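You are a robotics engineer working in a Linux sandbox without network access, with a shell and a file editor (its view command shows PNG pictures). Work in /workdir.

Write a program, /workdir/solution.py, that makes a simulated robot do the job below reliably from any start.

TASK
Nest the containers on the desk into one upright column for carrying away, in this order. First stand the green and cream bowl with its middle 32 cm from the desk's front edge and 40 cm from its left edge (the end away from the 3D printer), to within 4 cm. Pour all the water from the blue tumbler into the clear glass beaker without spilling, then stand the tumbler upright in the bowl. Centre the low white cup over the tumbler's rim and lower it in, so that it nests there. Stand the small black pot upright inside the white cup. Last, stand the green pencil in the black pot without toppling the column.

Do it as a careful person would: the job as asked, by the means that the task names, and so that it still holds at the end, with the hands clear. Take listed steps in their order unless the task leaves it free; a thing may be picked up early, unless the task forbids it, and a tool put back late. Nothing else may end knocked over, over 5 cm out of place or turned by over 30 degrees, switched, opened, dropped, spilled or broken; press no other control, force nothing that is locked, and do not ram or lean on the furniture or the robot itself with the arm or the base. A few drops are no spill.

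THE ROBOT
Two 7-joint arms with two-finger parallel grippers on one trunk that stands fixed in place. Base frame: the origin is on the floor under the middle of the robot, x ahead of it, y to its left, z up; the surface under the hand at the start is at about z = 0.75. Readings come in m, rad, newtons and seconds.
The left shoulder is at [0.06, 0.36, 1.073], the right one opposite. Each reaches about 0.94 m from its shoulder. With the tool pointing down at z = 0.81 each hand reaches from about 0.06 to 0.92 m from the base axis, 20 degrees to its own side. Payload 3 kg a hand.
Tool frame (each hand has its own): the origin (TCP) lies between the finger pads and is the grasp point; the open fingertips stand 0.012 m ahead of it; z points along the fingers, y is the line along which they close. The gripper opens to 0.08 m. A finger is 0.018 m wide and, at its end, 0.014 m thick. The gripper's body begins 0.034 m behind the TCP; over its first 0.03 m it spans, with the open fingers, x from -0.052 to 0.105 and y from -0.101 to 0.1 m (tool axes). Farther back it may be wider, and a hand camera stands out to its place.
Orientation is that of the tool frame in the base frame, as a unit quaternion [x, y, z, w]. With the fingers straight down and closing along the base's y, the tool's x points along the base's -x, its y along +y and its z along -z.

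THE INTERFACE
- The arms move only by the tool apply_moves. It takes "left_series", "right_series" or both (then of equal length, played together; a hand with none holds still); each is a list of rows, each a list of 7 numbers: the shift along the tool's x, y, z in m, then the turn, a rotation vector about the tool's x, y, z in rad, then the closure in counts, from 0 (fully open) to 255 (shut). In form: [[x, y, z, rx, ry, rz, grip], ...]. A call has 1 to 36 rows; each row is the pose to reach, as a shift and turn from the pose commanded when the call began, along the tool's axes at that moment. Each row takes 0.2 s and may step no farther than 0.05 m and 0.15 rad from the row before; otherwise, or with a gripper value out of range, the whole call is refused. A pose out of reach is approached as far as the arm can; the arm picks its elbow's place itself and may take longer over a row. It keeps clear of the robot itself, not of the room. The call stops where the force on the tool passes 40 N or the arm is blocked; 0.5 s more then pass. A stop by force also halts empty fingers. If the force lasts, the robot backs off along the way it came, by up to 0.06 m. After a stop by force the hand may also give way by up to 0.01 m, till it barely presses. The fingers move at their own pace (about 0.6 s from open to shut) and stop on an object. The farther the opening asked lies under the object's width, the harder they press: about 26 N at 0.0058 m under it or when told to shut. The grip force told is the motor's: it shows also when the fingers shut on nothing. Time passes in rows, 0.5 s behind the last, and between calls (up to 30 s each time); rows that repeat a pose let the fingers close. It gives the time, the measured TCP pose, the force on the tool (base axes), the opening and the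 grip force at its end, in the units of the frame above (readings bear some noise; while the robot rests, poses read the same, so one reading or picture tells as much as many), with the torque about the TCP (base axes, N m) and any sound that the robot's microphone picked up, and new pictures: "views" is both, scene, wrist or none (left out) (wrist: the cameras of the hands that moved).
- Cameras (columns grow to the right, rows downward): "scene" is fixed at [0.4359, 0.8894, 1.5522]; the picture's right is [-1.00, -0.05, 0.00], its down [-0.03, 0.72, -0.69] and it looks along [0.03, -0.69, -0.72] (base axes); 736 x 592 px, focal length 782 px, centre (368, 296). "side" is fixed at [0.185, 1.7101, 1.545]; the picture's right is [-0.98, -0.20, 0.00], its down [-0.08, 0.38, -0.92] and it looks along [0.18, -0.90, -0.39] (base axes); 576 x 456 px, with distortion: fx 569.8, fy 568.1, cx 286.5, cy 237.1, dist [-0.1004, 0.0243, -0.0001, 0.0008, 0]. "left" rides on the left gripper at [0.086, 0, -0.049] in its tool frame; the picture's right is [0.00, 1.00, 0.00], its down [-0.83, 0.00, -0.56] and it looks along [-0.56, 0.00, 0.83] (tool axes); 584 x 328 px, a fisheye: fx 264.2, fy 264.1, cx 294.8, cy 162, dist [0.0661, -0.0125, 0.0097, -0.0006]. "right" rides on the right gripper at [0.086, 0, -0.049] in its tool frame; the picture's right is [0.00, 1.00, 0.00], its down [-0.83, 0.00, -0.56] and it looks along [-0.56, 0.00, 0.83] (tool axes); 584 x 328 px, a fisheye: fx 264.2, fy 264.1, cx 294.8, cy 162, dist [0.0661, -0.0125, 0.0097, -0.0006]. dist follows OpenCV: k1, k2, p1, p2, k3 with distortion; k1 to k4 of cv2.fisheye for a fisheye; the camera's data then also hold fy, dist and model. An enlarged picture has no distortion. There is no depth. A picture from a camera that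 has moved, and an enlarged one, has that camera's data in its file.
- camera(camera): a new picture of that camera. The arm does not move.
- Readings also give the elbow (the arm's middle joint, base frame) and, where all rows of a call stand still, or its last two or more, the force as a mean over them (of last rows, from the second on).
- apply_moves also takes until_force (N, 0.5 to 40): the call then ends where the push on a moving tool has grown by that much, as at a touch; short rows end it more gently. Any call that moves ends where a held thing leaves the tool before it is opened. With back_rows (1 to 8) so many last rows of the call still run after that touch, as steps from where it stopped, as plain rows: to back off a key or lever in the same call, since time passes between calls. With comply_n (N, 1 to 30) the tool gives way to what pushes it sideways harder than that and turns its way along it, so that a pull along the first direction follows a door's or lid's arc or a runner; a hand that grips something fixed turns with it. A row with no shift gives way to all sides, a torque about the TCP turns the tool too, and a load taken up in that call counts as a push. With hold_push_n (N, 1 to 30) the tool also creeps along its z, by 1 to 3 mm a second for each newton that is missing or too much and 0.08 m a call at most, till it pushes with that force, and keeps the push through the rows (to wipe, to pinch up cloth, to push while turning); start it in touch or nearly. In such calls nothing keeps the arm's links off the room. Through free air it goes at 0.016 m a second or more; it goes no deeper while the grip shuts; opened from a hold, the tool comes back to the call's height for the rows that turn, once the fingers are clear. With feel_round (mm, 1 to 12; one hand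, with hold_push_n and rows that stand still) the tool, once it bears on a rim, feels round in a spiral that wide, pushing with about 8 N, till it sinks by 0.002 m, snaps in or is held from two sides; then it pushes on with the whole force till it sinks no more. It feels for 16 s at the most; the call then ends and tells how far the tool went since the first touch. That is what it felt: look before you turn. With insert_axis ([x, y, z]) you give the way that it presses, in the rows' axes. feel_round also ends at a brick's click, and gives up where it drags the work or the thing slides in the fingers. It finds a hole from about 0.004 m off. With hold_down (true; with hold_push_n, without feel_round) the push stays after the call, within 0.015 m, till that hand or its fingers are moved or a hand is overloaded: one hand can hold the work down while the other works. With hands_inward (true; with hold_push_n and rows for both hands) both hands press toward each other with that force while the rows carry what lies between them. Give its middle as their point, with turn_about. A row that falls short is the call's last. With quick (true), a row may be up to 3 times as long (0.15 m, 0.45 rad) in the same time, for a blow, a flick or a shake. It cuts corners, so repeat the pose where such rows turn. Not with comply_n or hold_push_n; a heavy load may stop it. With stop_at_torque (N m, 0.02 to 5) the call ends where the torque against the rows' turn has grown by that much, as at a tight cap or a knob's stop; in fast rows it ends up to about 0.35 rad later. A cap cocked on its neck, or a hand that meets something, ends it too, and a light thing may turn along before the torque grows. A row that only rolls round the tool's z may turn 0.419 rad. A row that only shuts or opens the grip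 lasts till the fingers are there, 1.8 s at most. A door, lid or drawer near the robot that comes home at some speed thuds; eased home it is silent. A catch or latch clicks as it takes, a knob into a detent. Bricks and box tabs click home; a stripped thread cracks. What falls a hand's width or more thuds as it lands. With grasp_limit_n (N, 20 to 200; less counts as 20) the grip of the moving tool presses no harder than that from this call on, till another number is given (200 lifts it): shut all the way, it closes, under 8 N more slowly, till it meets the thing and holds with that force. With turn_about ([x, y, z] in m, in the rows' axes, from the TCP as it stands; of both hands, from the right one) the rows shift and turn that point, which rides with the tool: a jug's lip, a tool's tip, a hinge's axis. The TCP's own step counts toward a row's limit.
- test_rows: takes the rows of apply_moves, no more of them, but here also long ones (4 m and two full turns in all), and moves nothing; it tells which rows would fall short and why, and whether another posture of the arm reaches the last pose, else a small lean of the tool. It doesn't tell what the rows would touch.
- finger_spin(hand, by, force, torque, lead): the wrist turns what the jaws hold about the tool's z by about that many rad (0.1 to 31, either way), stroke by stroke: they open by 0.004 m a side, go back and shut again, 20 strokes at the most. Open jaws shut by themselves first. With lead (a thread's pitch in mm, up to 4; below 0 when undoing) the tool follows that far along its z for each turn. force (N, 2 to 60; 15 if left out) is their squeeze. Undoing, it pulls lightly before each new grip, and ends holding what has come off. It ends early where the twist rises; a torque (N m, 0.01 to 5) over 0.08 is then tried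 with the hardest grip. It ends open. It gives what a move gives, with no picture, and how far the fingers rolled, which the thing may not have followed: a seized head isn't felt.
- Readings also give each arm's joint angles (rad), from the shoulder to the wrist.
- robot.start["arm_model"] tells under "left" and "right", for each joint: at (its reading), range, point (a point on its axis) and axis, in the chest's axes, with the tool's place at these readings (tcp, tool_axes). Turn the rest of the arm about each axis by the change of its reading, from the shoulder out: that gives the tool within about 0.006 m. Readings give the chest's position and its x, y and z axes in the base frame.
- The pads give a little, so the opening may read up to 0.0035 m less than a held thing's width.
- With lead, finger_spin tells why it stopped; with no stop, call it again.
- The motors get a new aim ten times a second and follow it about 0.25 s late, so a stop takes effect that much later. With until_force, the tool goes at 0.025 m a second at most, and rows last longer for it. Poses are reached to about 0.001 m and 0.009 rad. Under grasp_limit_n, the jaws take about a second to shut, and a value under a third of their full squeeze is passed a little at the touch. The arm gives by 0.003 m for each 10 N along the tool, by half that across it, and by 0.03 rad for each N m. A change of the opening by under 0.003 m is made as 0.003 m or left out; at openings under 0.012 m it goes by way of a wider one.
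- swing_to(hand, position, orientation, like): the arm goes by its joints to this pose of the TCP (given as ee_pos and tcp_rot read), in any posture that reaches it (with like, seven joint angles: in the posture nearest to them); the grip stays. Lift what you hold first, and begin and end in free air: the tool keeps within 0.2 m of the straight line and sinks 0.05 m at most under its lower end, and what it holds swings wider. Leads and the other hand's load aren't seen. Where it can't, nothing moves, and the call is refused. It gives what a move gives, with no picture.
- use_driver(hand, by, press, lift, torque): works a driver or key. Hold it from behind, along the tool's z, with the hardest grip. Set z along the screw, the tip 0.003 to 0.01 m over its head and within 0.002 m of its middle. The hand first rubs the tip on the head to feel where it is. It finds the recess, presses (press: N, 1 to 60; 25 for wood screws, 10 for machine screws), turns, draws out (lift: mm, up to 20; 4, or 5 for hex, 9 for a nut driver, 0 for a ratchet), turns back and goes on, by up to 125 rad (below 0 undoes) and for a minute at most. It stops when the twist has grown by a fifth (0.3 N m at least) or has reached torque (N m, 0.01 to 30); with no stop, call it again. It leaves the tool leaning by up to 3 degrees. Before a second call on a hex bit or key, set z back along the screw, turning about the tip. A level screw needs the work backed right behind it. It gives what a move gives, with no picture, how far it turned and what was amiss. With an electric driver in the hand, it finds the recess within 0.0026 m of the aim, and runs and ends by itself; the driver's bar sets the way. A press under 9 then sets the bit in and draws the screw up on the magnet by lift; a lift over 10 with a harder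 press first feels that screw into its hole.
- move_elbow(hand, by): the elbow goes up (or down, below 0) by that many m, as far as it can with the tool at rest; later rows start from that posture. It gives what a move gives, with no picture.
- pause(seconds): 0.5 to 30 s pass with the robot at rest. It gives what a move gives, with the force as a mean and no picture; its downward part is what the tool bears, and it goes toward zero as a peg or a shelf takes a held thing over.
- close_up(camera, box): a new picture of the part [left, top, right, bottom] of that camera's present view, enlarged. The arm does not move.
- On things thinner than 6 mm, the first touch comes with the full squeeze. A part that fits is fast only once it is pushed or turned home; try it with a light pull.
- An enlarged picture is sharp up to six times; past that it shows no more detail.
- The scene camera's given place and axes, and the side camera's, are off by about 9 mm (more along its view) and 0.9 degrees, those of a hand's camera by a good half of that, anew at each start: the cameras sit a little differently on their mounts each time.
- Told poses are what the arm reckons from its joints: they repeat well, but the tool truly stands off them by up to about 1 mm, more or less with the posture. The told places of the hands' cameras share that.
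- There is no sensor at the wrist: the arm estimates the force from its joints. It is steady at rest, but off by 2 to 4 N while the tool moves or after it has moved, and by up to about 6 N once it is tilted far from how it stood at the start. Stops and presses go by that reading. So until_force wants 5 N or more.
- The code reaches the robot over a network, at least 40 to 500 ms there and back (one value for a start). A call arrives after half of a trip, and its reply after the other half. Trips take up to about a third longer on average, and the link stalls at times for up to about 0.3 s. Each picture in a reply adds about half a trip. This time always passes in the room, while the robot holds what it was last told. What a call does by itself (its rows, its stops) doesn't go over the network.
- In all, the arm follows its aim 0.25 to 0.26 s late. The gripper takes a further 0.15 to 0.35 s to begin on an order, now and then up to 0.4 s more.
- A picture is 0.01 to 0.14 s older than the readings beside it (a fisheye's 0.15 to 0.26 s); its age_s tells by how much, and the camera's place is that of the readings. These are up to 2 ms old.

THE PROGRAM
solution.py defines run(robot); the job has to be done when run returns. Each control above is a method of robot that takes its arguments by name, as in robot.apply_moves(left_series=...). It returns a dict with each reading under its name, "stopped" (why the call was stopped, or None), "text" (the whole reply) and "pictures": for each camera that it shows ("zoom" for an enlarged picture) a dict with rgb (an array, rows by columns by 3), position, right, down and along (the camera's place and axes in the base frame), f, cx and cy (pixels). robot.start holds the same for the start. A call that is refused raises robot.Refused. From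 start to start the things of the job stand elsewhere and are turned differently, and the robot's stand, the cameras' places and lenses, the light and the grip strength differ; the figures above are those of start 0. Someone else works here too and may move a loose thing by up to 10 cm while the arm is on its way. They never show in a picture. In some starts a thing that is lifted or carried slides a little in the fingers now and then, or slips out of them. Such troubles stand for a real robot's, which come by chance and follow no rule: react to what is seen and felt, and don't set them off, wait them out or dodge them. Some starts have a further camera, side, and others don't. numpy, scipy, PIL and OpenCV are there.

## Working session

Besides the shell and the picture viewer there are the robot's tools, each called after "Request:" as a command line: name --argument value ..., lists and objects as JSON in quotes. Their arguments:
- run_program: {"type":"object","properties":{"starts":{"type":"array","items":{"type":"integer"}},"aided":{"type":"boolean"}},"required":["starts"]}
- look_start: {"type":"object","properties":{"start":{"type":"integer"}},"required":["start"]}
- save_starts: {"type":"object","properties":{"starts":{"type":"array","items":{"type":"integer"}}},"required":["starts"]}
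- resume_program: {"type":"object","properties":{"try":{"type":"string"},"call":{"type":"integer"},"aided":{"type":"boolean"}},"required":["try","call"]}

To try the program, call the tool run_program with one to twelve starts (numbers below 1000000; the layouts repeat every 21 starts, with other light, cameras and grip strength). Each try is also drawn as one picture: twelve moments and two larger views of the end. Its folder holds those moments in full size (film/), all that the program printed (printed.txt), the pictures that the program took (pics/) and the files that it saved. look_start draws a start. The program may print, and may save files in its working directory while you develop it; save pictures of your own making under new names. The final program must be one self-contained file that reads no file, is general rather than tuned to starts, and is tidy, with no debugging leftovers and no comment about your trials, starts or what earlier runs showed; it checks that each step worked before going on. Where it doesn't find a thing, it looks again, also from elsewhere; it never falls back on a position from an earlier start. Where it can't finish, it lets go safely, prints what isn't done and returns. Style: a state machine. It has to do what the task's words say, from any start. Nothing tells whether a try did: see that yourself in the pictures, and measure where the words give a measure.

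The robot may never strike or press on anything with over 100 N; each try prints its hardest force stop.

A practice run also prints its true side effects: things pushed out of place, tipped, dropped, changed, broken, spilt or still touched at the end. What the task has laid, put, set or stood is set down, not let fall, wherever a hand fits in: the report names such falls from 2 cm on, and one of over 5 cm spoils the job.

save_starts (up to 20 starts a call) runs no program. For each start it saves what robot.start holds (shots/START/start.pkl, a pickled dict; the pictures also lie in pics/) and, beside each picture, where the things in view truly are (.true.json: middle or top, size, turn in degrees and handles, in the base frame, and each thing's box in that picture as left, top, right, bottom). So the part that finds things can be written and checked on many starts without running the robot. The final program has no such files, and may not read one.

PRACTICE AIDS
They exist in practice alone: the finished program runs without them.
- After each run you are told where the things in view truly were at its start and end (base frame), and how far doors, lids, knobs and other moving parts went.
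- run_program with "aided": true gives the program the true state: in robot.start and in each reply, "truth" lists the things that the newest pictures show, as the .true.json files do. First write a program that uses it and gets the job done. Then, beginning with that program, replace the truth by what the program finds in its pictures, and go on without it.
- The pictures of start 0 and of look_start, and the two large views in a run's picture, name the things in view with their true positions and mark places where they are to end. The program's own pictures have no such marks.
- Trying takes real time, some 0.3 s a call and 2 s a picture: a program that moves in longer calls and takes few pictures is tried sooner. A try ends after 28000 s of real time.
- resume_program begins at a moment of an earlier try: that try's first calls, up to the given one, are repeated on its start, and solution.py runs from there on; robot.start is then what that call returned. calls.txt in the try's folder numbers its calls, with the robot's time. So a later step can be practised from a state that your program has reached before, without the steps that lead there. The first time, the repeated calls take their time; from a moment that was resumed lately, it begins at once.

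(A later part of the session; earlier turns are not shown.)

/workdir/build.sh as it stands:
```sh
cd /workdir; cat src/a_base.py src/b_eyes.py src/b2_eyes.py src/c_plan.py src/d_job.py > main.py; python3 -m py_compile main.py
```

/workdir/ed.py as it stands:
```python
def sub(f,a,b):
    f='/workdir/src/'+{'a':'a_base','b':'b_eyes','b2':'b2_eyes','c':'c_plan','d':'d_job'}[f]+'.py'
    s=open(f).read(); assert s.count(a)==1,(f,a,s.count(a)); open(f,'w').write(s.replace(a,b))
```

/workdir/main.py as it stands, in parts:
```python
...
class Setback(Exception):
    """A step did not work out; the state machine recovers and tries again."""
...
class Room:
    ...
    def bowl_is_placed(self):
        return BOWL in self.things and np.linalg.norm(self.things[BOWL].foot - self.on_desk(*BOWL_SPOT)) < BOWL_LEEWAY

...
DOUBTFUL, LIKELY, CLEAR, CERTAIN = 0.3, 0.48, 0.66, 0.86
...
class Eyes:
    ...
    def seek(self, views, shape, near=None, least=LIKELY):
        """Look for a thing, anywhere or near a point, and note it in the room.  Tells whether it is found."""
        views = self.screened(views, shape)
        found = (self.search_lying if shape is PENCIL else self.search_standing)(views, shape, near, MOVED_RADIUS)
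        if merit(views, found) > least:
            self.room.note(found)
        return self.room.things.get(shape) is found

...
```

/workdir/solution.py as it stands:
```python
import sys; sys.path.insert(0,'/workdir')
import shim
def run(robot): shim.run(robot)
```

```bash
cd /workdir && cat > tidy3.py <<'EOF'
from ed import sub
sub('d','''    """The state machine.  Each state's method gives the next state or raises a Setback."""''',
'''    """The state machine.  Each state's method gives the next state or raises a Setback.
    A search that is left with nothing to choose from counts as a setback too."""''')
sub('d','''            except Setback as setback:
                print''','''            except (Setback, LookupError, ValueError) as setback:
                print''')
sub('d','''        undone = [] if self.room.corner is not None and self.room.bowl_is_placed() else ["the bowl is not at its place"]
        undone += ["the water is spilt"] if self.spilt else [] if self.poured else ["the water is not poured"]
''','''        undone = []
        if self.room.corner is None or not self.room.bowl_is_placed():
            undone.append("the bowl is not at its place")
        if self.spilt or not self.poured:
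            undone.append("the water is spilt" if self.spilt else "the water is not poured")
''')
sub('b2','''        return not known.fallen and self.seek(views, shape, known.middle, max(score + 0.15, LIKELY)) or score > DOUBTFUL''',
'''        found_nearby = not known.fallen and self.seek(views, shape, known.middle, max(score + 0.15, LIKELY))
        return found_nearby or score > DOUBTFUL''')
EOF
python3 tidy3.py && sh build.sh && cp main.py solution.py && python3 -m py_compile solution.py && awk 'length>120' solution.py | wc -l; wc -l solution.py; grep -n "open(\|truth\|pickle\|import \|print(" solution.py; grep -n -i "trial\|earlier\|start [0-9]\|debug\|TODO" solution.py; python3 -m pyflakes solution.py 2>&1 | head
```

```text
0
1732 solution.py
11:from collections import Counter
12:from contextlib import suppress
13:from copy import copy
14:from dataclasses import dataclass, replace
15:from enum import Enum, auto
17:import cv2
18:import numpy as np
19:from scipy import ndimage
20:from scipy.spatial.transform import Rotation
1349:            print(state.name)
1355:                print(f"  setback: {setback}")
1390:        print(f"Not done: {'; '.join(undone)}." if undone else "The column stands.")
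python3.13: No module named pyflakes
```

Request:
run_program --starts '[3003,3004,3005,3006,3007,3008,3009,3010,3011,3012,3013,3014]'

```text
start 3003: the program ran to its end; ended at 369 s after 164 calls; force stops 0; side effects: none; picture: runs/024_start3003/film.png
truly, at the start (base frame, m): bowl middle [0.789, 0.045, 0.783], turned 177.0 degrees; black desk top top [0.65, 0.12, 0.75], turned -90.0 degrees; water tumbler middle [0.421, 0.335, 0.798], turned 41.0 degrees; lab beaker middle [0.735, 0.394, 0.797], turned 110.0 degrees; bowl top [0.789, 0.045, 0.754], turned 177.0 degrees; desiccant cup middle [0.691, -0.171, 0.773], turned 67.0 degrees; printed pot middle [0.497, 0.116, 0.779], turned -82.0 degrees; silica cup top [0.691, -0.171, 0.754], turned 67.0 degrees; pencil middle [0.577, -0.124, 0.754], turned -108.0 degrees; tool stand top [0.497, 0.116, 0.754], turned -82.0 degrees; print head lead middle [0.616, -0.309, 1.046]; rubber foot middle [0.91, -0.093, 1.242], turned -90.0 degrees; head end stop middle [0.605, -0.332, 0.942], slid to -0.0 (shut 0.0, open 0.002); nut bag middle [0.947, -0.074, 1.252], turned -90.0 degrees; gantry end stop middle [0.663, -0.274, 0.886], slid to -0.0 (shut 0.0, open 0.002); gantry lead middle [0.761, -0.269, 0.896]
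truly, at the end (base frame, m): bowl middle [0.664, 0.099, 0.783], turned 172.0 degrees; black desk top top [0.65, 0.12, 0.75], turned -90.0 degrees; water tumbler middle [0.664, 0.099, 0.802], turned -33.0 degrees; lab beaker middle [0.735, 0.394, 0.797], turned 110.0 degrees; bowl top [0.664, 0.099, 0.754], turned 172.0 degrees; desiccant cup middle [0.664, 0.099, 0.825], turned 70.0 degrees; printed pot middle [0.663, 0.099, 0.836], turned -88.0 degrees; silica cup top [0.664, 0.099, 0.807], turned 70.0 degrees; pencil middle [0.66, 0.111, 0.869], turned -64.0 degrees; tool stand top [0.663, 0.099, 0.811], turned -88.0 degrees; filament middle [0.606, -0.474, 1.144]; home key middle [0.471, -0.627, 0.803], slid to -0.0 (shut 0.0, open 0.002); file key middle [0.471, -0.659, 0.803], slid to -0.0 (shut 0.0, open 0.002); print key middle [0.489, -0.627, 0.811], slid to -0.0 (shut 0.0, open 0.002); preheat key middle [0.489, -0.659, 0.811], slid to -0.0 (shut 0.0, open 0.002)
truly, parts that move: head end stop slides from 0 (shut) to 2 (open) mm: -0 at the start, -0 to -0 on the way, -0 at the end; gantry end stop slides from 0 (shut) to 2 (open) mm: -0 at the start, -0 to -0 on the way, -0 at the end; home key slides from 0 (shut) to 2 (open) mm: -0 at the start, -0 to -0 on the way, -0 at the end; file key slides from 0 (shut) to 2 (open) mm: -0 at the start, -0 to -0 on the way, -0 at the end; print key slides from 0 (shut) to 2 (open) mm: -0 at the start, -0 to -0 on the way, -0 at the end; preheat key slides from 0 (shut) to 2 (open) mm: -0 at the start, -0 to -0 on the way, -0 at the end; spray button slides from 0 (shut) to 4 (open) mm: -0 at the start, -0 to -0 on the way, -0 at the end; print head slides from 0 (shut) to 170 (open) mm: 0 at the start, 0 to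 0 on the way, 0 at the end
SURVEY
PLACE_BOWL
POUR
STAND_TUMBLER
NEST_CUP
STAND_POT
  setback: the pot is not where it was
RECOVER
SURVEY
STAND_POT
STAND_PENCIL
INSPECT
DONE
The column stands.

start 3004: the program ran to its end; ended at 298 s after 150 calls; force stops 0; side effects: none; picture: runs/024_start3004/film.png
truly, at the start (base frame, m): bowl middle [0.701, -0.179, 0.783], turned -1.0 degrees; black desk top top [0.65, 0.02, 0.75], turned -90.0 degrees; water tumbler middle [0.437, 0.123, 0.798], turned 118.0 degrees; lab beaker middle [0.418, 0.248, 0.797], turned 31.0 degrees; bowl top [0.701, -0.179, 0.754], turned -1.0 degrees; desiccant cup middle [0.634, 0.007, 0.773], turned -75.0 degrees; printed pot middle [0.582, 0.132, 0.779], turned 163.0 degrees; silica cup top [0.634, 0.007, 0.754], turned -75.0 degrees; pencil middle [0.577, -0.224, 0.754], turned -108.0 degrees; tool stand top [0.582, 0.132, 0.754], turned 163.0 degrees; print head lead middle [0.616, -0.409, 1.046]; rubber foot middle [0.91, -0.193, 1.242], turned -90.0 degrees; nut bag middle [0.947, -0.174, 1.252], turned -90.0 degrees; parts bin middle [0.963, -0.162, 1.262], turned -90.0 degrees; head end stop middle [0.605, -0.431, 0.942], slid to -0.0 (shut 0.0, open 0.002); filament middle [0.606, -0.574, 1.144]
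truly, at the end (base frame, m): bowl middle [0.675, 0.004, 0.783], turned -26.0 degrees; black desk top top [0.65, 0.02, 0.75], turned -90.0 degrees; water tumbler middle [0.675, 0.005, 0.802], turned 73.0 degrees; lab beaker middle [0.418, 0.248, 0.797], turned 30.0 degrees; bowl top [0.675, 0.004, 0.754], turned -26.0 degrees; desiccant cup middle [0.675, 0.005, 0.83], turned -78.0 degrees; printed pot middle [0.674, 0.007, 0.84], turned 161.0 degrees; silica cup top [0.676, 0.005, 0.811], turned -78.0 degrees; pencil middle [0.669, -0.004, 0.878], turned 64.0 degrees; tool stand top [0.674, 0.007, 0.815], turned 161.0 degrees; filament middle [0.606, -0.574, 1.144]; taped box flap middle [0.523, 0.737, 0.878], turned to 238.0 degrees (shut 0.0, open 255.0); home key middle [0.471, -0.727, 0.803], slid to -0.0 (shut 0.0, open 0.002); print head lead middle [0.616, -0.409, 1.046]; print head middle [0.588, -0.478, 0.925], slid to 0.0 (shut 0.0, open 0.17); print key middle [0.489, -0.727, 0.811], slid to -0.0 (shut 0.0, open 0.002)
truly, parts that move: head end stop slides from 0 (shut) to 2 (open) mm: -0 at the start, -0 to -0 on the way, -0 at the end; right box flap turns from 0 (shut) to 255 (open) degrees: 246 at the start, 246 to 246 on the way, 246 at the end; home key slides from 0 (shut) to 2 (open) mm: -0 at the start, -0 to -0 on the way, -0 at the end; print head slides from 0 (shut) to 170 (open) mm: 0 at the start, 0 to 0 on the way, 0 at the end; taped box flap turns from 0 (shut) to 255 (open) degrees: 238 at the start, 238 to 238 on the way, 238 at the end; print key slides from 0 (shut) to 2 (open) mm: -0 at the start, -0 to -0 on the way, -0 at the end; spray button slides from 0 (shut) to 4 (open) mm: -0 at the start, -0 to -0 on the way, -0 at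 the end; gantry end stop slides from 0 (shut) to 2 (open) mm: -0 at the start, -0 to -0 on the way, -0 at the end
SURVEY
PLACE_BOWL
MAKE_ROOM
PLACE_BOWL
POUR
STAND_TUMBLER
NEST_CUP
STAND_POT
STAND_PENCIL
INSPECT
DONE
The column stands.

start 3005: the program ran to its end; ended at 382 s after 157 calls; force stops 0; side effects: none; picture: runs/024_start3005/film.png
truly, at the start (base frame, m): bowl middle [0.727, -0.036, 0.783], turned -82.0 degrees; black desk top top [0.6, 0.07, 0.75], turned -90.0 degrees; water tumbler middle [0.446, 0.091, 0.798], turned 107.0 degrees; lab beaker middle [0.785, 0.144, 0.797], turned -119.0 degrees; bowl top [0.727, -0.036, 0.754], turned -82.0 degrees; desiccant cup middle [0.548, -0.034, 0.773], turned -66.0 degrees; printed pot middle [0.474, 0.173, 0.779], turned -90.0 degrees; silica cup top [0.548, -0.034, 0.754], turned -66.0 degrees; pencil middle [0.527, -0.174, 0.754], turned -108.0 degrees; tool stand top [0.474, 0.173, 0.754], turned -90.0 degrees; print head lead middle [0.566, -0.359, 1.046]; filament middle [0.556, -0.524, 1.144]; printed test tower middle [0.82, 0.37, 0.871], turned -90.0 degrees; parts bin middle [0.913, 0.224, 1.262], turned -90.0 degrees; spray button middle [0.528, -0.24, 0.858], slid to -0.0 (shut 0.0, open 0.004); gantry end stop middle [0.613, -0.324, 0.886], slid to -0.0 (shut 0.0, open 0.002)
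truly, at the end (base frame, m): bowl middle [0.622, 0.049, 0.783], turned -125.0 degrees; black desk top top [0.6, 0.07, 0.75], turned -90.0 degrees; water tumbler middle [0.622, 0.05, 0.802], turned 109.0 degrees; lab beaker middle [0.785, 0.144, 0.797], turned -119.0 degrees; bowl top [0.622, 0.049, 0.754], turned -125.0 degrees; desiccant cup middle [0.623, 0.05, 0.825], turned -71.0 degrees; printed pot middle [0.623, 0.05, 0.836], turned -91.0 degrees; silica cup top [0.623, 0.05, 0.807], turned -71.0 degrees; pencil middle [0.613, 0.041, 0.869], turned 46.0 degrees; tool stand top [0.624, 0.05, 0.811], turned -91.0 degrees; filament middle [0.556, -0.524, 1.144]; taped box flap middle [0.473, 0.787, 0.878], turned to 238.0 degrees (shut 0.0, open 255.0); home key middle [0.421, -0.677, 0.803], slid to -0.0 (shut 0.0, open 0.002); print key middle [0.439, -0.677, 0.811], slid to -0.0 (shut 0.0, open 0.002); file key middle [0.421, -0.709, 0.803], slid to -0.0 (shut 0.0, open 0.002); preheat key middle [0.439, -0.709, 0.811], slid to -0.0 (shut 0.0, open 0.002)
truly, parts that move: spray button slides from 0 (shut) to 4 (open) mm: -0 at the start, -0 to -0 on the way, -0 at the end; gantry end stop slides from 0 (shut) to 2 (open) mm: -0 at the start, -0 to -0 on the way, -0 at the end; home key slides from 0 (shut) to 2 (open) mm: -0 at the start, -0 to -0 on the way, -0 at the end; print key slides from 0 (shut) to 2 (open) mm: -0 at the start, -0 to -0 on the way, -0 at the end; file key slides from 0 (shut) to 2 (open) mm: -0 at the start, -0 to -0 on the way, -0 at the end; taped box flap turns from 0 (shut) to 255 (open) degrees: 238 at the start, 238 to 238 on the way, 238 at the end; preheat key slides from 0 (shut) to 2 (open) mm: -0 at the start, -0 to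 -0 on the way, -0 at the end; printer power switch turns from -12 (shut) to 12 (open) degrees: -12 at the start, -12 to -12 on the way, -12 at the end
SURVEY
PLACE_BOWL
MAKE_ROOM
PLACE_BOWL
POUR
STAND_TUMBLER
NEST_CUP
STAND_POT
STAND_PENCIL
INSPECT
DONE
The column stands.

start 3006: the program ran to its end; ended at 303 s after 150 calls; force stops 0; side effects: none; picture: runs/024_start3006/film.png
truly, at the start (base frame, m): bowl middle [0.752, 0.015, 0.783], turned 14.0 degrees; black desk top top [0.6, 0.12, 0.75], turned -90.0 degrees; water tumbler middle [0.349, 0.006, 0.798], turned -7.0 degrees; lab beaker middle [0.448, 0.095, 0.797], turned 78.0 degrees; bowl top [0.752, 0.015, 0.754], turned 14.0 degrees; desiccant cup middle [0.592, 0.094, 0.773], turned -179.0 degrees; printed pot middle [0.415, 0.27, 0.779], turned -150.0 degrees; silica cup top [0.592, 0.094, 0.754], turned -179.0 degrees; pencil middle [0.527, -0.124, 0.754], turned -108.0 degrees; tool stand top [0.415, 0.27, 0.754], turned -150.0 degrees; print head lead middle [0.566, -0.309, 1.046]; head end stop middle [0.555, -0.332, 0.942], slid to -0.0 (shut 0.0, open 0.002); gantry lead middle [0.711, -0.269, 0.896]; gantry end stop middle [0.613, -0.274, 0.886], slid to -0.0 (shut 0.0, open 0.002); spray button middle [0.528, -0.19, 0.858], slid to -0.0 (shut 0.0, open 0.004); parts bin middle [0.913, -0.062, 1.262], turned -90.0 degrees
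truly, at the end (base frame, m): bowl middle [0.622, 0.099, 0.783], turned 0.0 degrees; black desk top top [0.6, 0.12, 0.75], turned -90.0 degrees; water tumbler middle [0.622, 0.098, 0.802], turned -7.0 degrees; lab beaker middle [0.448, 0.095, 0.797], turned 78.0 degrees; bowl top [0.622, 0.099, 0.754], turned 0.0 degrees; desiccant cup middle [0.622, 0.098, 0.831], turned 178.0 degrees; printed pot middle [0.622, 0.099, 0.841], turned -150.0 degrees; silica cup top [0.622, 0.098, 0.812], turned 178.0 degrees; pencil middle [0.615, 0.09, 0.875], turned 60.0 degrees; tool stand top [0.622, 0.099, 0.816], turned -150.0 degrees; filament middle [0.556, -0.474, 1.144]; home key middle [0.421, -0.627, 0.803], slid to -0.0 (shut 0.0, open 0.002); print key middle [0.439, -0.627, 0.811], slid to -0.0 (shut 0.0, open 0.002); file key middle [0.421, -0.659, 0.803], slid to -0.0 (shut 0.0, open 0.002); preheat key middle [0.439, -0.659, 0.811], slid to -0.0 (shut 0.0, open 0.002); taped box flap middle [0.473, 0.837, 0.878], turned to 238.0 degrees (shut 0.0, open 255.0)
truly, parts that move: head end stop slides from 0 (shut) to 2 (open) mm: -0 at the start, -0 to -0 on the way, -0 at the end; gantry end stop slides from 0 (shut) to 2 (open) mm: -0 at the start, -0 to -0 on the way, -0 at the end; spray button slides from 0 (shut) to 4 (open) mm: -0 at the start, -0 to -0 on the way, -0 at the end; home key slides from 0 (shut) to 2 (open) mm: -0 at the start, -0 to -0 on the way, -0 at the end; print key slides from 0 (shut) to 2 (open) mm: -0 at the start, -0 to -0 on the way, -0 at the end; file key slides from 0 (shut) to 2 (open) mm: -0 at the start, -0 to -0 on the way, -0 at the end; preheat key slides from 0 (shut) to 2 (open) mm: -0 at the start, -0 to -0 on the way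, -0 at the end; taped box flap turns from 0 (shut) to 255 (open) degrees: 238 at the start, 238 to 238 on the way, 238 at the end
SURVEY
PLACE_BOWL
MAKE_ROOM
PLACE_BOWL
POUR
STAND_TUMBLER
NEST_CUP
STAND_POT
STAND_PENCIL
INSPECT
DONE
The column stands.

start 3007: the program ran to its end; ended at 311 s after 142 calls; force stops 0; side effects: none; picture: runs/024_start3007/film.png
truly, at the start (base frame, m): bowl middle [0.727, -0.209, 0.783], turned -102.0 degrees; black desk top top [0.65, 0.02, 0.75], turned -90.0 degrees; water tumbler middle [0.395, 0.185, 0.798], turned 90.0 degrees; lab beaker middle [0.863, 0.068, 0.797], turned 88.0 degrees; bowl top [0.727, -0.209, 0.754], turned -102.0 degrees; desiccant cup middle [0.401, 0.051, 0.773], turned 126.0 degrees; printed pot middle [0.443, -0.11, 0.779], turned 129.0 degrees; silica cup top [0.401, 0.051, 0.754], turned 126.0 degrees; pencil middle [0.577, -0.224, 0.754], turned -108.0 degrees; tool stand top [0.443, -0.11, 0.754], turned 129.0 degrees; print head lead middle [0.615, -0.409, 1.046]; rubber foot middle [0.91, -0.193, 1.242], turned -90.0 degrees; filament middle [0.606, -0.574, 1.144]; gantry end stop middle [0.663, -0.374, 0.886], slid to -0.0 (shut 0.0, open 0.002); spray button middle [0.578, -0.29, 0.858], slid to -0.0 (shut 0.0, open 0.004); print head middle [0.588, -0.478, 0.925], slid to 0.0 (shut 0.0, open 0.17)
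truly, at the end (base frame, m): bowl middle [0.67, 0.001, 0.783], turned -88.0 degrees; black desk top top [0.65, 0.02, 0.75], turned -90.0 degrees; water tumbler middle [0.67, 0.002, 0.802], turned -15.0 degrees; lab beaker middle [0.863, 0.068, 0.797], turned 88.0 degrees; bowl top [0.67, 0.001, 0.754], turned -88.0 degrees; desiccant cup middle [0.67, 0.002, 0.833], turned 126.0 degrees; printed pot middle [0.672, 0.003, 0.844], turned 134.0 degrees; silica cup top [0.67, 0.002, 0.815], turned 126.0 degrees; pencil middle [0.664, -0.004, 0.882], turned 36.0 degrees; tool stand top [0.672, 0.003, 0.819], turned 134.0 degrees; filament middle [0.606, -0.574, 1.144]; taped box flap middle [0.523, 0.737, 0.878], turned to 238.0 degrees (shut 0.0, open 255.0); print head lead middle [0.615, -0.409, 1.046]; home key middle [0.471, -0.727, 0.803], slid to -0.0 (shut 0.0, open 0.002); print head middle [0.588, -0.478, 0.925], slid to 0.0 (shut 0.0, open 0.17)
truly, parts that move: gantry end stop slides from 0 (shut) to 2 (open) mm: -0 at the start, -0 to -0 on the way, -0 at the end; spray button slides from 0 (shut) to 4 (open) mm: -0 at the start, -0 to -0 on the way, -0 at the end; print head slides from 0 (shut) to 170 (open) mm: 0 at the start, 0 to 0 on the way, 0 at the end; home key slides from 0 (shut) to 2 (open) mm: -0 at the start, -0 to -0 on the way, -0 at the end; taped box flap turns from 0 (shut) to 255 (open) degrees: 238 at the start, 238 to 238 on the way, 238 at the end; print key slides from 0 (shut) to 2 (open) mm: -0 at the start, -0 to -0 on the way, -0 at the end; printer power switch turns from -12 (shut) to 12 (open) degrees: -12 at the start, -12 to -12 on the way, -12 at the end
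SURVEY
PLACE_BOWL
POUR
STAND_TUMBLER
NEST_CUP
STAND_POT
STAND_PENCIL
INSPECT
DONE
The column stands.

start 3008: the program ran to its end; ended at 344 s after 137 calls; force stops 0; side effects: none; picture: runs/024_start3008/film.png
truly, at the start (base frame, m): bowl middle [0.662, -0.063, 0.783], turned 81.0 degrees; black desk top top [0.6, 0.07, 0.75], turned -90.0 degrees; water tumbler middle [0.577, 0.214, 0.798], turned 13.0 degrees; lab beaker middle [0.784, 0.106, 0.797], turned -78.0 degrees; bowl top [0.662, -0.063, 0.754], turned 81.0 degrees; desiccant cup middle [0.508, 0.003, 0.773], turned -22.0 degrees; printed pot middle [0.494, 0.136, 0.779], turned 177.0 degrees; silica cup top [0.508, 0.003, 0.754], turned -22.0 degrees; pencil middle [0.527, -0.174, 0.754], turned -108.0 degrees; tool stand top [0.494, 0.136, 0.754], turned 177.0 degrees; print head lead middle [0.566, -0.359, 1.046]; filament middle [0.556, -0.524, 1.144]; gantry end stop middle [0.613, -0.324, 0.886], slid to -0.0 (shut 0.0, open 0.002); gantry lead middle [0.711, -0.319, 0.896]; spray button middle [0.528, -0.24, 0.858], slid to -0.0 (shut 0.0, open 0.004); print head middle [0.538, -0.428, 0.925], slid to 0.0 (shut 0.0, open 0.17)
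truly, at the end (base frame, m): bowl middle [0.634, 0.049, 0.783], turned 126.0 degrees; black desk top top [0.6, 0.07, 0.75], turned -90.0 degrees; water tumbler middle [0.635, 0.05, 0.802], turned -17.0 degrees; lab beaker middle [0.784, 0.106, 0.797], turned -78.0 degrees; bowl top [0.634, 0.049, 0.754], turned 126.0 degrees; desiccant cup middle [0.636, 0.049, 0.825], turned -17.0 degrees; printed pot middle [0.636, 0.05, 0.836], turned 178.0 degrees; silica cup top [0.636, 0.049, 0.807], turned -17.0 degrees; pencil middle [0.626, 0.046, 0.874], turned 17.0 degrees; tool stand top [0.637, 0.05, 0.811], turned 178.0 degrees; filament middle [0.556, -0.524, 1.144]; taped box flap middle [0.473, 0.787, 0.878], turned to 238.0 degrees (shut 0.0, open 255.0); home key middle [0.421, -0.677, 0.803], slid to -0.0 (shut 0.0, open 0.002); print key middle [0.439, -0.677, 0.811], slid to -0.0 (shut 0.0, open 0.002); file key middle [0.421, -0.709, 0.803], slid to -0.0 (shut 0.0, open 0.002); preheat key middle [0.439, -0.709, 0.811], slid to -0.0 (shut 0.0, open 0.002)
truly, parts that move: gantry end stop slides from 0 (shut) to 2 (open) mm: -0 at the start, -0 to -0 on the way, -0 at the end; spray button slides from 0 (shut) to 4 (open) mm: -0 at the start, -0 to -0 on the way, -0 at the end; print head slides from 0 (shut) to 170 (open) mm: 0 at the start, 0 to 0 on the way, 0 at the end; home key slides from 0 (shut) to 2 (open) mm: -0 at the start, -0 to -0 on the way, -0 at the end; print key slides from 0 (shut) to 2 (open) mm: -0 at the start, -0 to -0 on the way, -0 at the end; file key slides from 0 (shut) to 2 (open) mm: -0 at the start, -0 to -0 on the way, -0 at the end; taped box flap turns from 0 (shut) to 255 (open) degrees: 238 at the start, 238 to 238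 on the way, 238 at the end; preheat key slides from 0 (shut) to 2 (open) mm: -0 at the start, -0 to -0 on the way, -0 at the end
SURVEY
PLACE_BOWL
POUR
STAND_TUMBLER
NEST_CUP
STAND_POT
STAND_PENCIL
INSPECT
DONE
The column stands.

start 3009: the program ran to its end; ended at 283 s after 132 calls; force stops 0; side effects: none; picture: runs/024_start3009/film.png
truly, at the start (base frame, m): bowl middle [0.825, -0.088, 0.783], turned -90.0 degrees; black desk top top [0.7, 0.07, 0.75], turned -90.0 degrees; water tumbler middle [0.452, 0.11, 0.798], turned 101.0 degrees; lab beaker middle [0.488, 0.269, 0.797], turned -19.0 degrees; bowl top [0.825, -0.088, 0.754], turned -90.0 degrees; desiccant cup middle [0.497, -0.24, 0.773], turned -8.0 degrees; printed pot middle [0.584, 0.023, 0.779], turned 94.0 degrees; silica cup top [0.497, -0.24, 0.754], turned -8.0 degrees; pencil middle [0.627, -0.174, 0.754], turned -108.0 degrees; tool stand top [0.584, 0.023, 0.754], turned 94.0 degrees; print head lead middle [0.666, -0.359, 1.046]; spray button middle [0.628, -0.24, 0.858], slid to -0.0 (shut 0.0, open 0.004); head end stop middle [0.655, -0.382, 0.942], slid to -0.0 (shut 0.0, open 0.002); filament middle [0.656, -0.524, 1.144]; gantry end stop middle [0.713, -0.324, 0.886], slid to -0.0 (shut 0.0, open 0.002); pennant key tag middle [0.65, 0.337, 0.753], turned -142.0 degrees
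truly, at the end (base frame, m): bowl middle [0.716, 0.049, 0.783], turned -94.0 degrees; black desk top top [0.7, 0.07, 0.75], turned -90.0 degrees; water tumbler middle [0.715, 0.049, 0.802], turned 56.0 degrees; lab beaker middle [0.488, 0.269, 0.797], turned -19.0 degrees; bowl top [0.716, 0.049, 0.754], turned -94.0 degrees; desiccant cup middle [0.716, 0.049, 0.833], turned -8.0 degrees; printed pot middle [0.716, 0.049, 0.844], turned 95.0 degrees; silica cup top [0.716, 0.048, 0.815], turned -8.0 degrees; pencil middle [0.727, 0.055, 0.877], turned -166.0 degrees; tool stand top [0.717, 0.048, 0.819], turned 95.0 degrees; filament middle [0.656, -0.524, 1.144]
truly, parts that move: spray button slides from 0 (shut) to 4 (open) mm: -0 at the start, -0 to -0 on the way, -0 at the end; head end stop slides from 0 (shut) to 2 (open) mm: -0 at the start, -0 to -0 on the way, -0 at the end; gantry end stop slides from 0 (shut) to 2 (open) mm: -0 at the start, -0 to -0 on the way, -0 at the end; printer power switch turns from -12 (shut) to 12 (open) degrees: -12 at the start, -12 to -12 on the way, -12 at the end
SURVEY
PLACE_BOWL
POUR
STAND_TUMBLER
NEST_CUP
STAND_POT
STAND_PENCIL
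INSPECT
DONE
The column stands.

start 3010: the program ran to its end; ended at 314 s after 137 calls; force stops 0; side effects: none; picture: runs/024_start3010/film.png
truly, at the start (base frame, m): bowl middle [0.753, -0.072, 0.783], turned -65.0 degrees; black desk top top [0.65, 0.02, 0.75], turned -90.0 degrees; water tumbler middle [0.423, 0.146, 0.798], turned -158.0 degrees; lab beaker middle [0.688, 0.318, 0.797], turned -150.0 degrees; bowl top [0.753, -0.072, 0.754], turned -65.0 degrees; desiccant cup middle [0.492, -0.027, 0.773], turned -115.0 degrees; printed pot middle [0.478, -0.291, 0.779], turned 152.0 degrees; silica cup top [0.492, -0.027, 0.754], turned -115.0 degrees; pencil middle [0.577, -0.224, 0.754], turned -108.0 degrees; tool stand top [0.478, -0.291, 0.754], turned 152.0 degrees; print head lead middle [0.616, -0.409, 1.046]; head end stop middle [0.605, -0.431, 0.942], slid to -0.0 (shut 0.0, open 0.002); gantry end stop middle [0.663, -0.374, 0.886], slid to -0.0 (shut 0.0, open 0.002); spray button middle [0.578, -0.29, 0.858], slid to -0.0 (shut 0.0, open 0.004); print head middle [0.588, -0.478, 0.925], slid to 0.0 (shut 0.0, open 0.17); gantry lead middle [0.761, -0.368, 0.896]
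truly, at the end (base frame, m): bowl middle [0.673, 0.002, 0.783], turned -62.0 degrees; black desk top top [0.65, 0.02, 0.75], turned -90.0 degrees; water tumbler middle [0.673, 0.002, 0.802], turned 160.0 degrees; lab beaker middle [0.688, 0.318, 0.797], turned -150.0 degrees; bowl top [0.673, 0.002, 0.754], turned -62.0 degrees; desiccant cup middle [0.673, 0.002, 0.832], turned -116.0 degrees; printed pot middle [0.673, 0.003, 0.842], turned 155.0 degrees; silica cup top [0.673, 0.001, 0.813], turned -116.0 degrees; pencil middle [0.672, 0.017, 0.875], turned -99.0 degrees; tool stand top [0.673, 0.002, 0.817], turned 155.0 degrees; filament middle [0.606, -0.574, 1.144]; taped box flap middle [0.523, 0.737, 0.878], turned to 238.0 degrees (shut 0.0, open 255.0); home key middle [0.471, -0.727, 0.803], slid to -0.0 (shut 0.0, open 0.002); print head lead middle [0.616, -0.409, 1.046]; print head middle [0.588, -0.478, 0.925], slid to 0.0 (shut 0.0, open 0.17); print key middle [0.489, -0.727, 0.811], slid to -0.0 (shut 0.0, open 0.002)
truly, parts that move: head end stop slides from 0 (shut) to 2 (open) mm: -0 at the start, -0 to -0 on the way, -0 at the end; gantry end stop slides from 0 (shut) to 2 (open) mm: -0 at the start, -0 to -0 on the way, -0 at the end; spray button slides from 0 (shut) to 4 (open) mm: -0 at the start, -0 to -0 on the way, -0 at the end; print head slides from 0 (shut) to 170 (open) mm: 0 at the start, 0 to 0 on the way, 0 at the end; home key slides from 0 (shut) to 2 (open) mm: -0 at the start, -0 to -0 on the way, -0 at the end; taped box flap turns from 0 (shut) to 255 (open) degrees: 238 at the start, 238 to 238 on the way, 238 at the end; print key slides from 0 (shut) to 2 (open) mm: -0 at the start, -0 to -0 on the way, -0 at the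 end; printer power switch turns from -12 (shut) to 12 (open) degrees: -12 at the start, -12 to -12 on the way, -12 at the end
SURVEY
PLACE_BOWL
POUR
STAND_TUMBLER
NEST_CUP
STAND_POT
STAND_PENCIL
INSPECT
DONE
The column stands.

start 3011: the program ran to its end; ended at 291 s after 134 calls; force stops 0; side effects: none; picture: runs/024_start3011/film.png
truly, at the start (base frame, m): bowl middle [0.827, -0.093, 0.783], turned 25.0 degrees; black desk top top [0.7, 0.12, 0.75], turned -90.0 degrees; water tumbler middle [0.513, 0.314, 0.798], turned 15.0 degrees; lab beaker middle [0.77, 0.449, 0.797], turned 128.0 degrees; bowl top [0.827, -0.093, 0.754], turned 25.0 degrees; desiccant cup middle [0.636, 0.207, 0.773], turned -82.0 degrees; printed pot middle [0.508, 0.205, 0.779], turned 97.0 degrees; silica cup top [0.636, 0.207, 0.754], turned -82.0 degrees; pencil middle [0.627, -0.124, 0.754], turned -108.0 degrees; tool stand top [0.508, 0.205, 0.754], turned 97.0 degrees; print head lead middle [0.666, -0.309, 1.046]; spray button middle [0.628, -0.19, 0.858], slid to -0.0 (shut 0.0, open 0.004); gantry end stop middle [0.713, -0.274, 0.886], slid to -0.0 (shut 0.0, open 0.002); spray bottle middle [0.628, -0.19, 0.798], turned -142.0 degrees; print head middle [0.638, -0.378, 0.925], slid to 0.0 (shut 0.0, open 0.17); sticky note middle [0.462, -0.084, 0.754], its own corners [[0.421, -0.05, 0.753], [0.427, -0.125, 0.753], [0.502, -0.119, 0.754], [0.496, -0.044, 0.754]], 100% lying open
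truly, at the end (base frame, m): bowl middle [0.72, 0.105, 0.783], turned 59.0 degrees; black desk top top [0.7, 0.12, 0.75], turned -90.0 degrees; water tumbler middle [0.721, 0.102, 0.802], turned -31.0 degrees; lab beaker middle [0.77, 0.449, 0.797], turned 128.0 degrees; bowl top [0.72, 0.105, 0.754], turned 59.0 degrees; desiccant cup middle [0.722, 0.102, 0.825], turned -82.0 degrees; printed pot middle [0.721, 0.103, 0.836], turned 97.0 degrees; silica cup top [0.722, 0.101, 0.807], turned -82.0 degrees; pencil middle [0.71, 0.095, 0.869], turned 50.0 degrees; tool stand top [0.722, 0.102, 0.811], turned 97.0 degrees; filament middle [0.656, -0.474, 1.144]
truly, parts that move: spray button slides from 0 (shut) to 4 (open) mm: -0 at the start, -0 to -0 on the way, -0 at the end; gantry end stop slides from 0 (shut) to 2 (open) mm: -0 at the start, -0 to -0 on the way, -0 at the end; print head slides from 0 (shut) to 170 (open) mm: 0 at the start, 0 to 0 on the way, 0 at the end; head end stop slides from 0 (shut) to 2 (open) mm: -0 at the start, -0 to -0 on the way, -0 at the end; printer power switch turns from -12 (shut) to 12 (open) degrees: -12 at the start, -12 to -12 on the way, -12 at the end; right box flap turns from 0 (shut) to 255 (open) degrees: 246 at the start, 246 to 246 on the way, 246 at the end
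SURVEY
PLACE_BOWL
POUR
STAND_TUMBLER
NEST_CUP
STAND_POT
STAND_PENCIL
INSPECT
DONE
The column stands.

start 3012: the program ran to its end; ended at 278 s after 134 calls; force stops 0; side effects: none; picture: runs/024_start3012/film.png
truly, at the start (base frame, m): bowl middle [0.798, 0.058, 0.783], turned -149.0 degrees; black desk top top [0.7, 0.12, 0.75], turned -90.0 degrees; water tumbler middle [0.506, 0.285, 0.798], turned 118.0 degrees; lab beaker middle [0.751, 0.39, 0.797], turned 119.0 degrees; bowl top [0.798, 0.058, 0.754], turned -149.0 degrees; desiccant cup middle [0.533, 0.006, 0.773], turned 110.0 degrees; printed pot middle [0.438, 0.192, 0.779], turned 80.0 degrees; silica cup top [0.533, 0.006, 0.754], turned 110.0 degrees; pencil middle [0.627, -0.124, 0.754], turned -108.0 degrees; tool stand top [0.438, 0.192, 0.754], turned 80.0 degrees; print head lead middle [0.666, -0.309, 1.046]; spray button middle [0.628, -0.19, 0.858], slid to -0.0 (shut 0.0, open 0.004); gantry end stop middle [0.713, -0.274, 0.886], slid to -0.0 (shut 0.0, open 0.002); spray bottle middle [0.628, -0.19, 0.798], turned -142.0 degrees; gantry lead middle [0.811, -0.268, 0.896]; print head middle [0.638, -0.378, 0.925], slid to 0.0 (shut 0.0, open 0.17)
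truly, at the end (base frame, m): bowl middle [0.724, 0.1, 0.783], turned -162.0 degrees; black desk top top [0.7, 0.12, 0.75], turned -90.0 degrees; water tumbler middle [0.725, 0.099, 0.802], turned 88.0 degrees; lab beaker middle [0.751, 0.39, 0.797], turned 119.0 degrees; bowl top [0.724, 0.1, 0.754], turned -162.0 degrees; desiccant cup middle [0.725, 0.099, 0.825], turned 114.0 degrees; printed pot middle [0.727, 0.102, 0.836], turned 75.0 degrees; silica cup top [0.725, 0.099, 0.807], turned 114.0 degrees; pencil middle [0.721, 0.091, 0.873], turned 60.0 degrees; tool stand top [0.727, 0.102, 0.811], turned 75.0 degrees; filament middle [0.656, -0.474, 1.144]
truly, parts that move: spray button slides from 0 (shut) to 4 (open) mm: -0 at the start, -0 to -0 on the way, -0 at the end; gantry end stop slides from 0 (shut) to 2 (open) mm: -0 at the start, -0 to -0 on the way, -0 at the end; print head slides from 0 (shut) to 170 (open) mm: 0 at the start, 0 to 0 on the way, 0 at the end; head end stop slides from 0 (shut) to 2 (open) mm: -0 at the start, -0 to -0 on the way, -0 at the end; printer power switch turns from -12 (shut) to 12 (open) degrees: -12 at the start, -12 to -12 on the way, -12 at the end
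SURVEY
PLACE_BOWL
POUR
STAND_TUMBLER
NEST_CUP
STAND_POT
STAND_PENCIL
INSPECT
DONE
The column stands.

start 3013: the program ran to its end; ended at 311 s after 137 calls; force stops 0; side effects: none; picture: runs/024_start3013/film.png
truly, at the start (base frame, m): bowl middle [0.754, -0.069, 0.783], turned -120.0 degrees; black desk top top [0.6, 0.07, 0.75], turned -90.0 degrees; water tumbler middle [0.411, 0.025, 0.798], turned -89.0 degrees; lab beaker middle [0.664, 0.364, 0.797], turned -78.0 degrees; bowl top [0.754, -0.069, 0.754], turned -120.0 degrees; desiccant cup middle [0.545, -0.04, 0.773], turned -149.0 degrees; printed pot middle [0.346, 0.133, 0.779], turned -160.0 degrees; silica cup top [0.545, -0.04, 0.754], turned -149.0 degrees; pencil middle [0.527, -0.174, 0.754], turned -108.0 degrees; tool stand top [0.346, 0.133, 0.754], turned -160.0 degrees; print head lead middle [0.566, -0.359, 1.046]; head end stop middle [0.555, -0.382, 0.942], slid to -0.0 (shut 0.0, open 0.002); spray button middle [0.528, -0.24, 0.858], slid to -0.0 (shut 0.0, open 0.004); gantry end stop middle [0.613, -0.324, 0.886], slid to -0.0 (shut 0.0, open 0.002); filament middle [0.556, -0.524, 1.144]; print head middle [0.538, -0.428, 0.925], slid to 0.0 (shut 0.0, open 0.17)
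truly, at the end (base frame, m): bowl middle [0.625, 0.058, 0.783], turned -124.0 degrees; black desk top top [0.6, 0.07, 0.75], turned -90.0 degrees; water tumbler middle [0.631, 0.06, 0.802], turned -104.0 degrees; lab beaker middle [0.664, 0.364, 0.797], turned -78.0 degrees; bowl top [0.625, 0.058, 0.754], turned -124.0 degrees; desiccant cup middle [0.631, 0.06, 0.825], turned -156.0 degrees; printed pot middle [0.628, 0.06, 0.836], turned -160.0 degrees; silica cup top [0.632, 0.06, 0.807], turned -156.0 degrees; pencil middle [0.619, 0.052, 0.869], turned 45.0 degrees; tool stand top [0.628, 0.06, 0.811], turned -160.0 degrees; filament middle [0.556, -0.524, 1.144]; taped box flap middle [0.473, 0.787, 0.878], turned to 238.0 degrees (shut 0.0, open 255.0); home key middle [0.421, -0.677, 0.803], slid to -0.0 (shut 0.0, open 0.002); print key middle [0.439, -0.677, 0.811], slid to -0.0 (shut 0.0, open 0.002); file key middle [0.421, -0.709, 0.803], slid to -0.0 (shut 0.0, open 0.002); preheat key middle [0.439, -0.709, 0.811], slid to -0.0 (shut 0.0, open 0.002)
truly, parts that move: head end stop slides from 0 (shut) to 2 (open) mm: -0 at the start, -0 to -0 on the way, -0 at the end; spray button slides from 0 (shut) to 4 (open) mm: -0 at the start, -0 to -0 on the way, -0 at the end; gantry end stop slides from 0 (shut) to 2 (open) mm: -0 at the start, -0 to -0 on the way, -0 at the end; print head slides from 0 (shut) to 170 (open) mm: 0 at the start, 0 to 0 on the way, 0 at the end; home key slides from 0 (shut) to 2 (open) mm: -0 at the start, -0 to -0 on the way, -0 at the end; print key slides from 0 (shut) to 2 (open) mm: -0 at the start, -0 to -0 on the way, -0 at the end; file key slides from 0 (shut) to 2 (open) mm: -0 at the start, -0 to -0 on the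 way, -0 at the end; taped box flap turns from 0 (shut) to 255 (open) degrees: 238 at the start, 238 to 238 on the way, 238 at the end
SURVEY
PLACE_BOWL
POUR
STAND_TUMBLER
NEST_CUP
STAND_POT
STAND_PENCIL
INSPECT
DONE
The column stands.

start 3014: the program ran to its end; ended at 452 s after 205 calls; force stops 0; side effects: none; picture: runs/024_start3014/film.png
truly, at the start (base frame, m): bowl middle [0.762, -0.053, 0.783], turned -90.0 degrees; black desk top top [0.65, 0.12, 0.75], turned -90.0 degrees; water tumbler middle [0.529, 0.166, 0.798], turned 73.0 degrees; lab beaker middle [0.513, 0.292, 0.797], turned 17.0 degrees; bowl top [0.762, -0.053, 0.754], turned -90.0 degrees; desiccant cup middle [0.425, 0.073, 0.773], turned -70.0 degrees; printed pot middle [0.505, -0.129, 0.779], turned 19.0 degrees; silica cup top [0.425, 0.073, 0.754], turned -70.0 degrees; pencil middle [0.577, -0.124, 0.754], turned -108.0 degrees; tool stand top [0.505, -0.129, 0.754], turned 19.0 degrees; print head lead middle [0.616, -0.315, 1.046]; head end stop middle [0.605, -0.332, 0.942], slid to -0.0 (shut 0.0, open 0.002); filament middle [0.606, -0.474, 1.144]; print head middle [0.588, -0.378, 0.925], slid to 0.0 (shut 0.0, open 0.17); gantry end stop middle [0.663, -0.274, 0.886], slid to -0.0 (shut 0.0, open 0.002); printer gantry middle [0.639, -0.408, 0.941], slid to -0.0 (shut 0.0, open 0.2)
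truly, at the end (base frame, m): bowl middle [0.672, 0.098, 0.783], turned -133.0 degrees; black desk top top [0.65, 0.12, 0.75], turned -90.0 degrees; water tumbler middle [0.674, 0.099, 0.802], turned 88.0 degrees; lab beaker middle [0.513, 0.292, 0.797], turned 17.0 degrees; bowl top [0.672, 0.098, 0.754], turned -133.0 degrees; desiccant cup middle [0.674, 0.099, 0.825], turned -67.0 degrees; printed pot middle [0.675, 0.1, 0.836], turned 19.0 degrees; silica cup top [0.675, 0.099, 0.807], turned -67.0 degrees; pencil middle [0.662, 0.096, 0.873], turned 21.0 degrees; tool stand top [0.676, 0.1, 0.811], turned 19.0 degrees; filament middle [0.606, -0.474, 1.144]; home key middle [0.471, -0.627, 0.803], slid to -0.0 (shut 0.0, open 0.002); file key middle [0.471, -0.659, 0.803], slid to -0.0 (shut 0.0, open 0.002); print key middle [0.489, -0.627, 0.811], slid to -0.0 (shut 0.0, open 0.002); preheat key middle [0.489, -0.659, 0.811], slid to -0.0 (shut 0.0, open 0.002)
truly, parts that move: head end stop slides from 0 (shut) to 2 (open) mm: -0 at the start, -0 to -0 on the way, -0 at the end; print head slides from 0 (shut) to 170 (open) mm: 0 at the start, 0 to 0 on the way, 0 at the end; gantry end stop slides from 0 (shut) to 2 (open) mm: -0 at the start, -0 to -0 on the way, -0 at the end; printer gantry slides from 0 (shut) to 200 (open) mm: -0 at the start, -0 to -0 on the way, -0 at the end; home key slides from 0 (shut) to 2 (open) mm: -0 at the start, -0 to -0 on the way, -0 at the end; file key slides from 0 (shut) to 2 (open) mm: -0 at the start, -0 to -0 on the way, -0 at the end; print key slides from 0 (shut) to 2 (open) mm: -0 at the start, -0 to -0 on the way, -0 at the end; preheat key slides from 0 (shut) to 2 (open) mm: -0 at the start, -0 to -0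 on the way, -0 at the end
SURVEY
PLACE_BOWL
POUR
  setback: the left arm stopped: stopped in row 12 (left hand): the held thing left the tool; the commanded pose is now the measured one
RECOVER
SURVEY
POUR
  setback: the tumbler slid in the fingers
RECOVER
SURVEY
POUR
STAND_TUMBLER
NEST_CUP
STAND_POT
STAND_PENCIL
INSPECT
DONE
The column stands.
```

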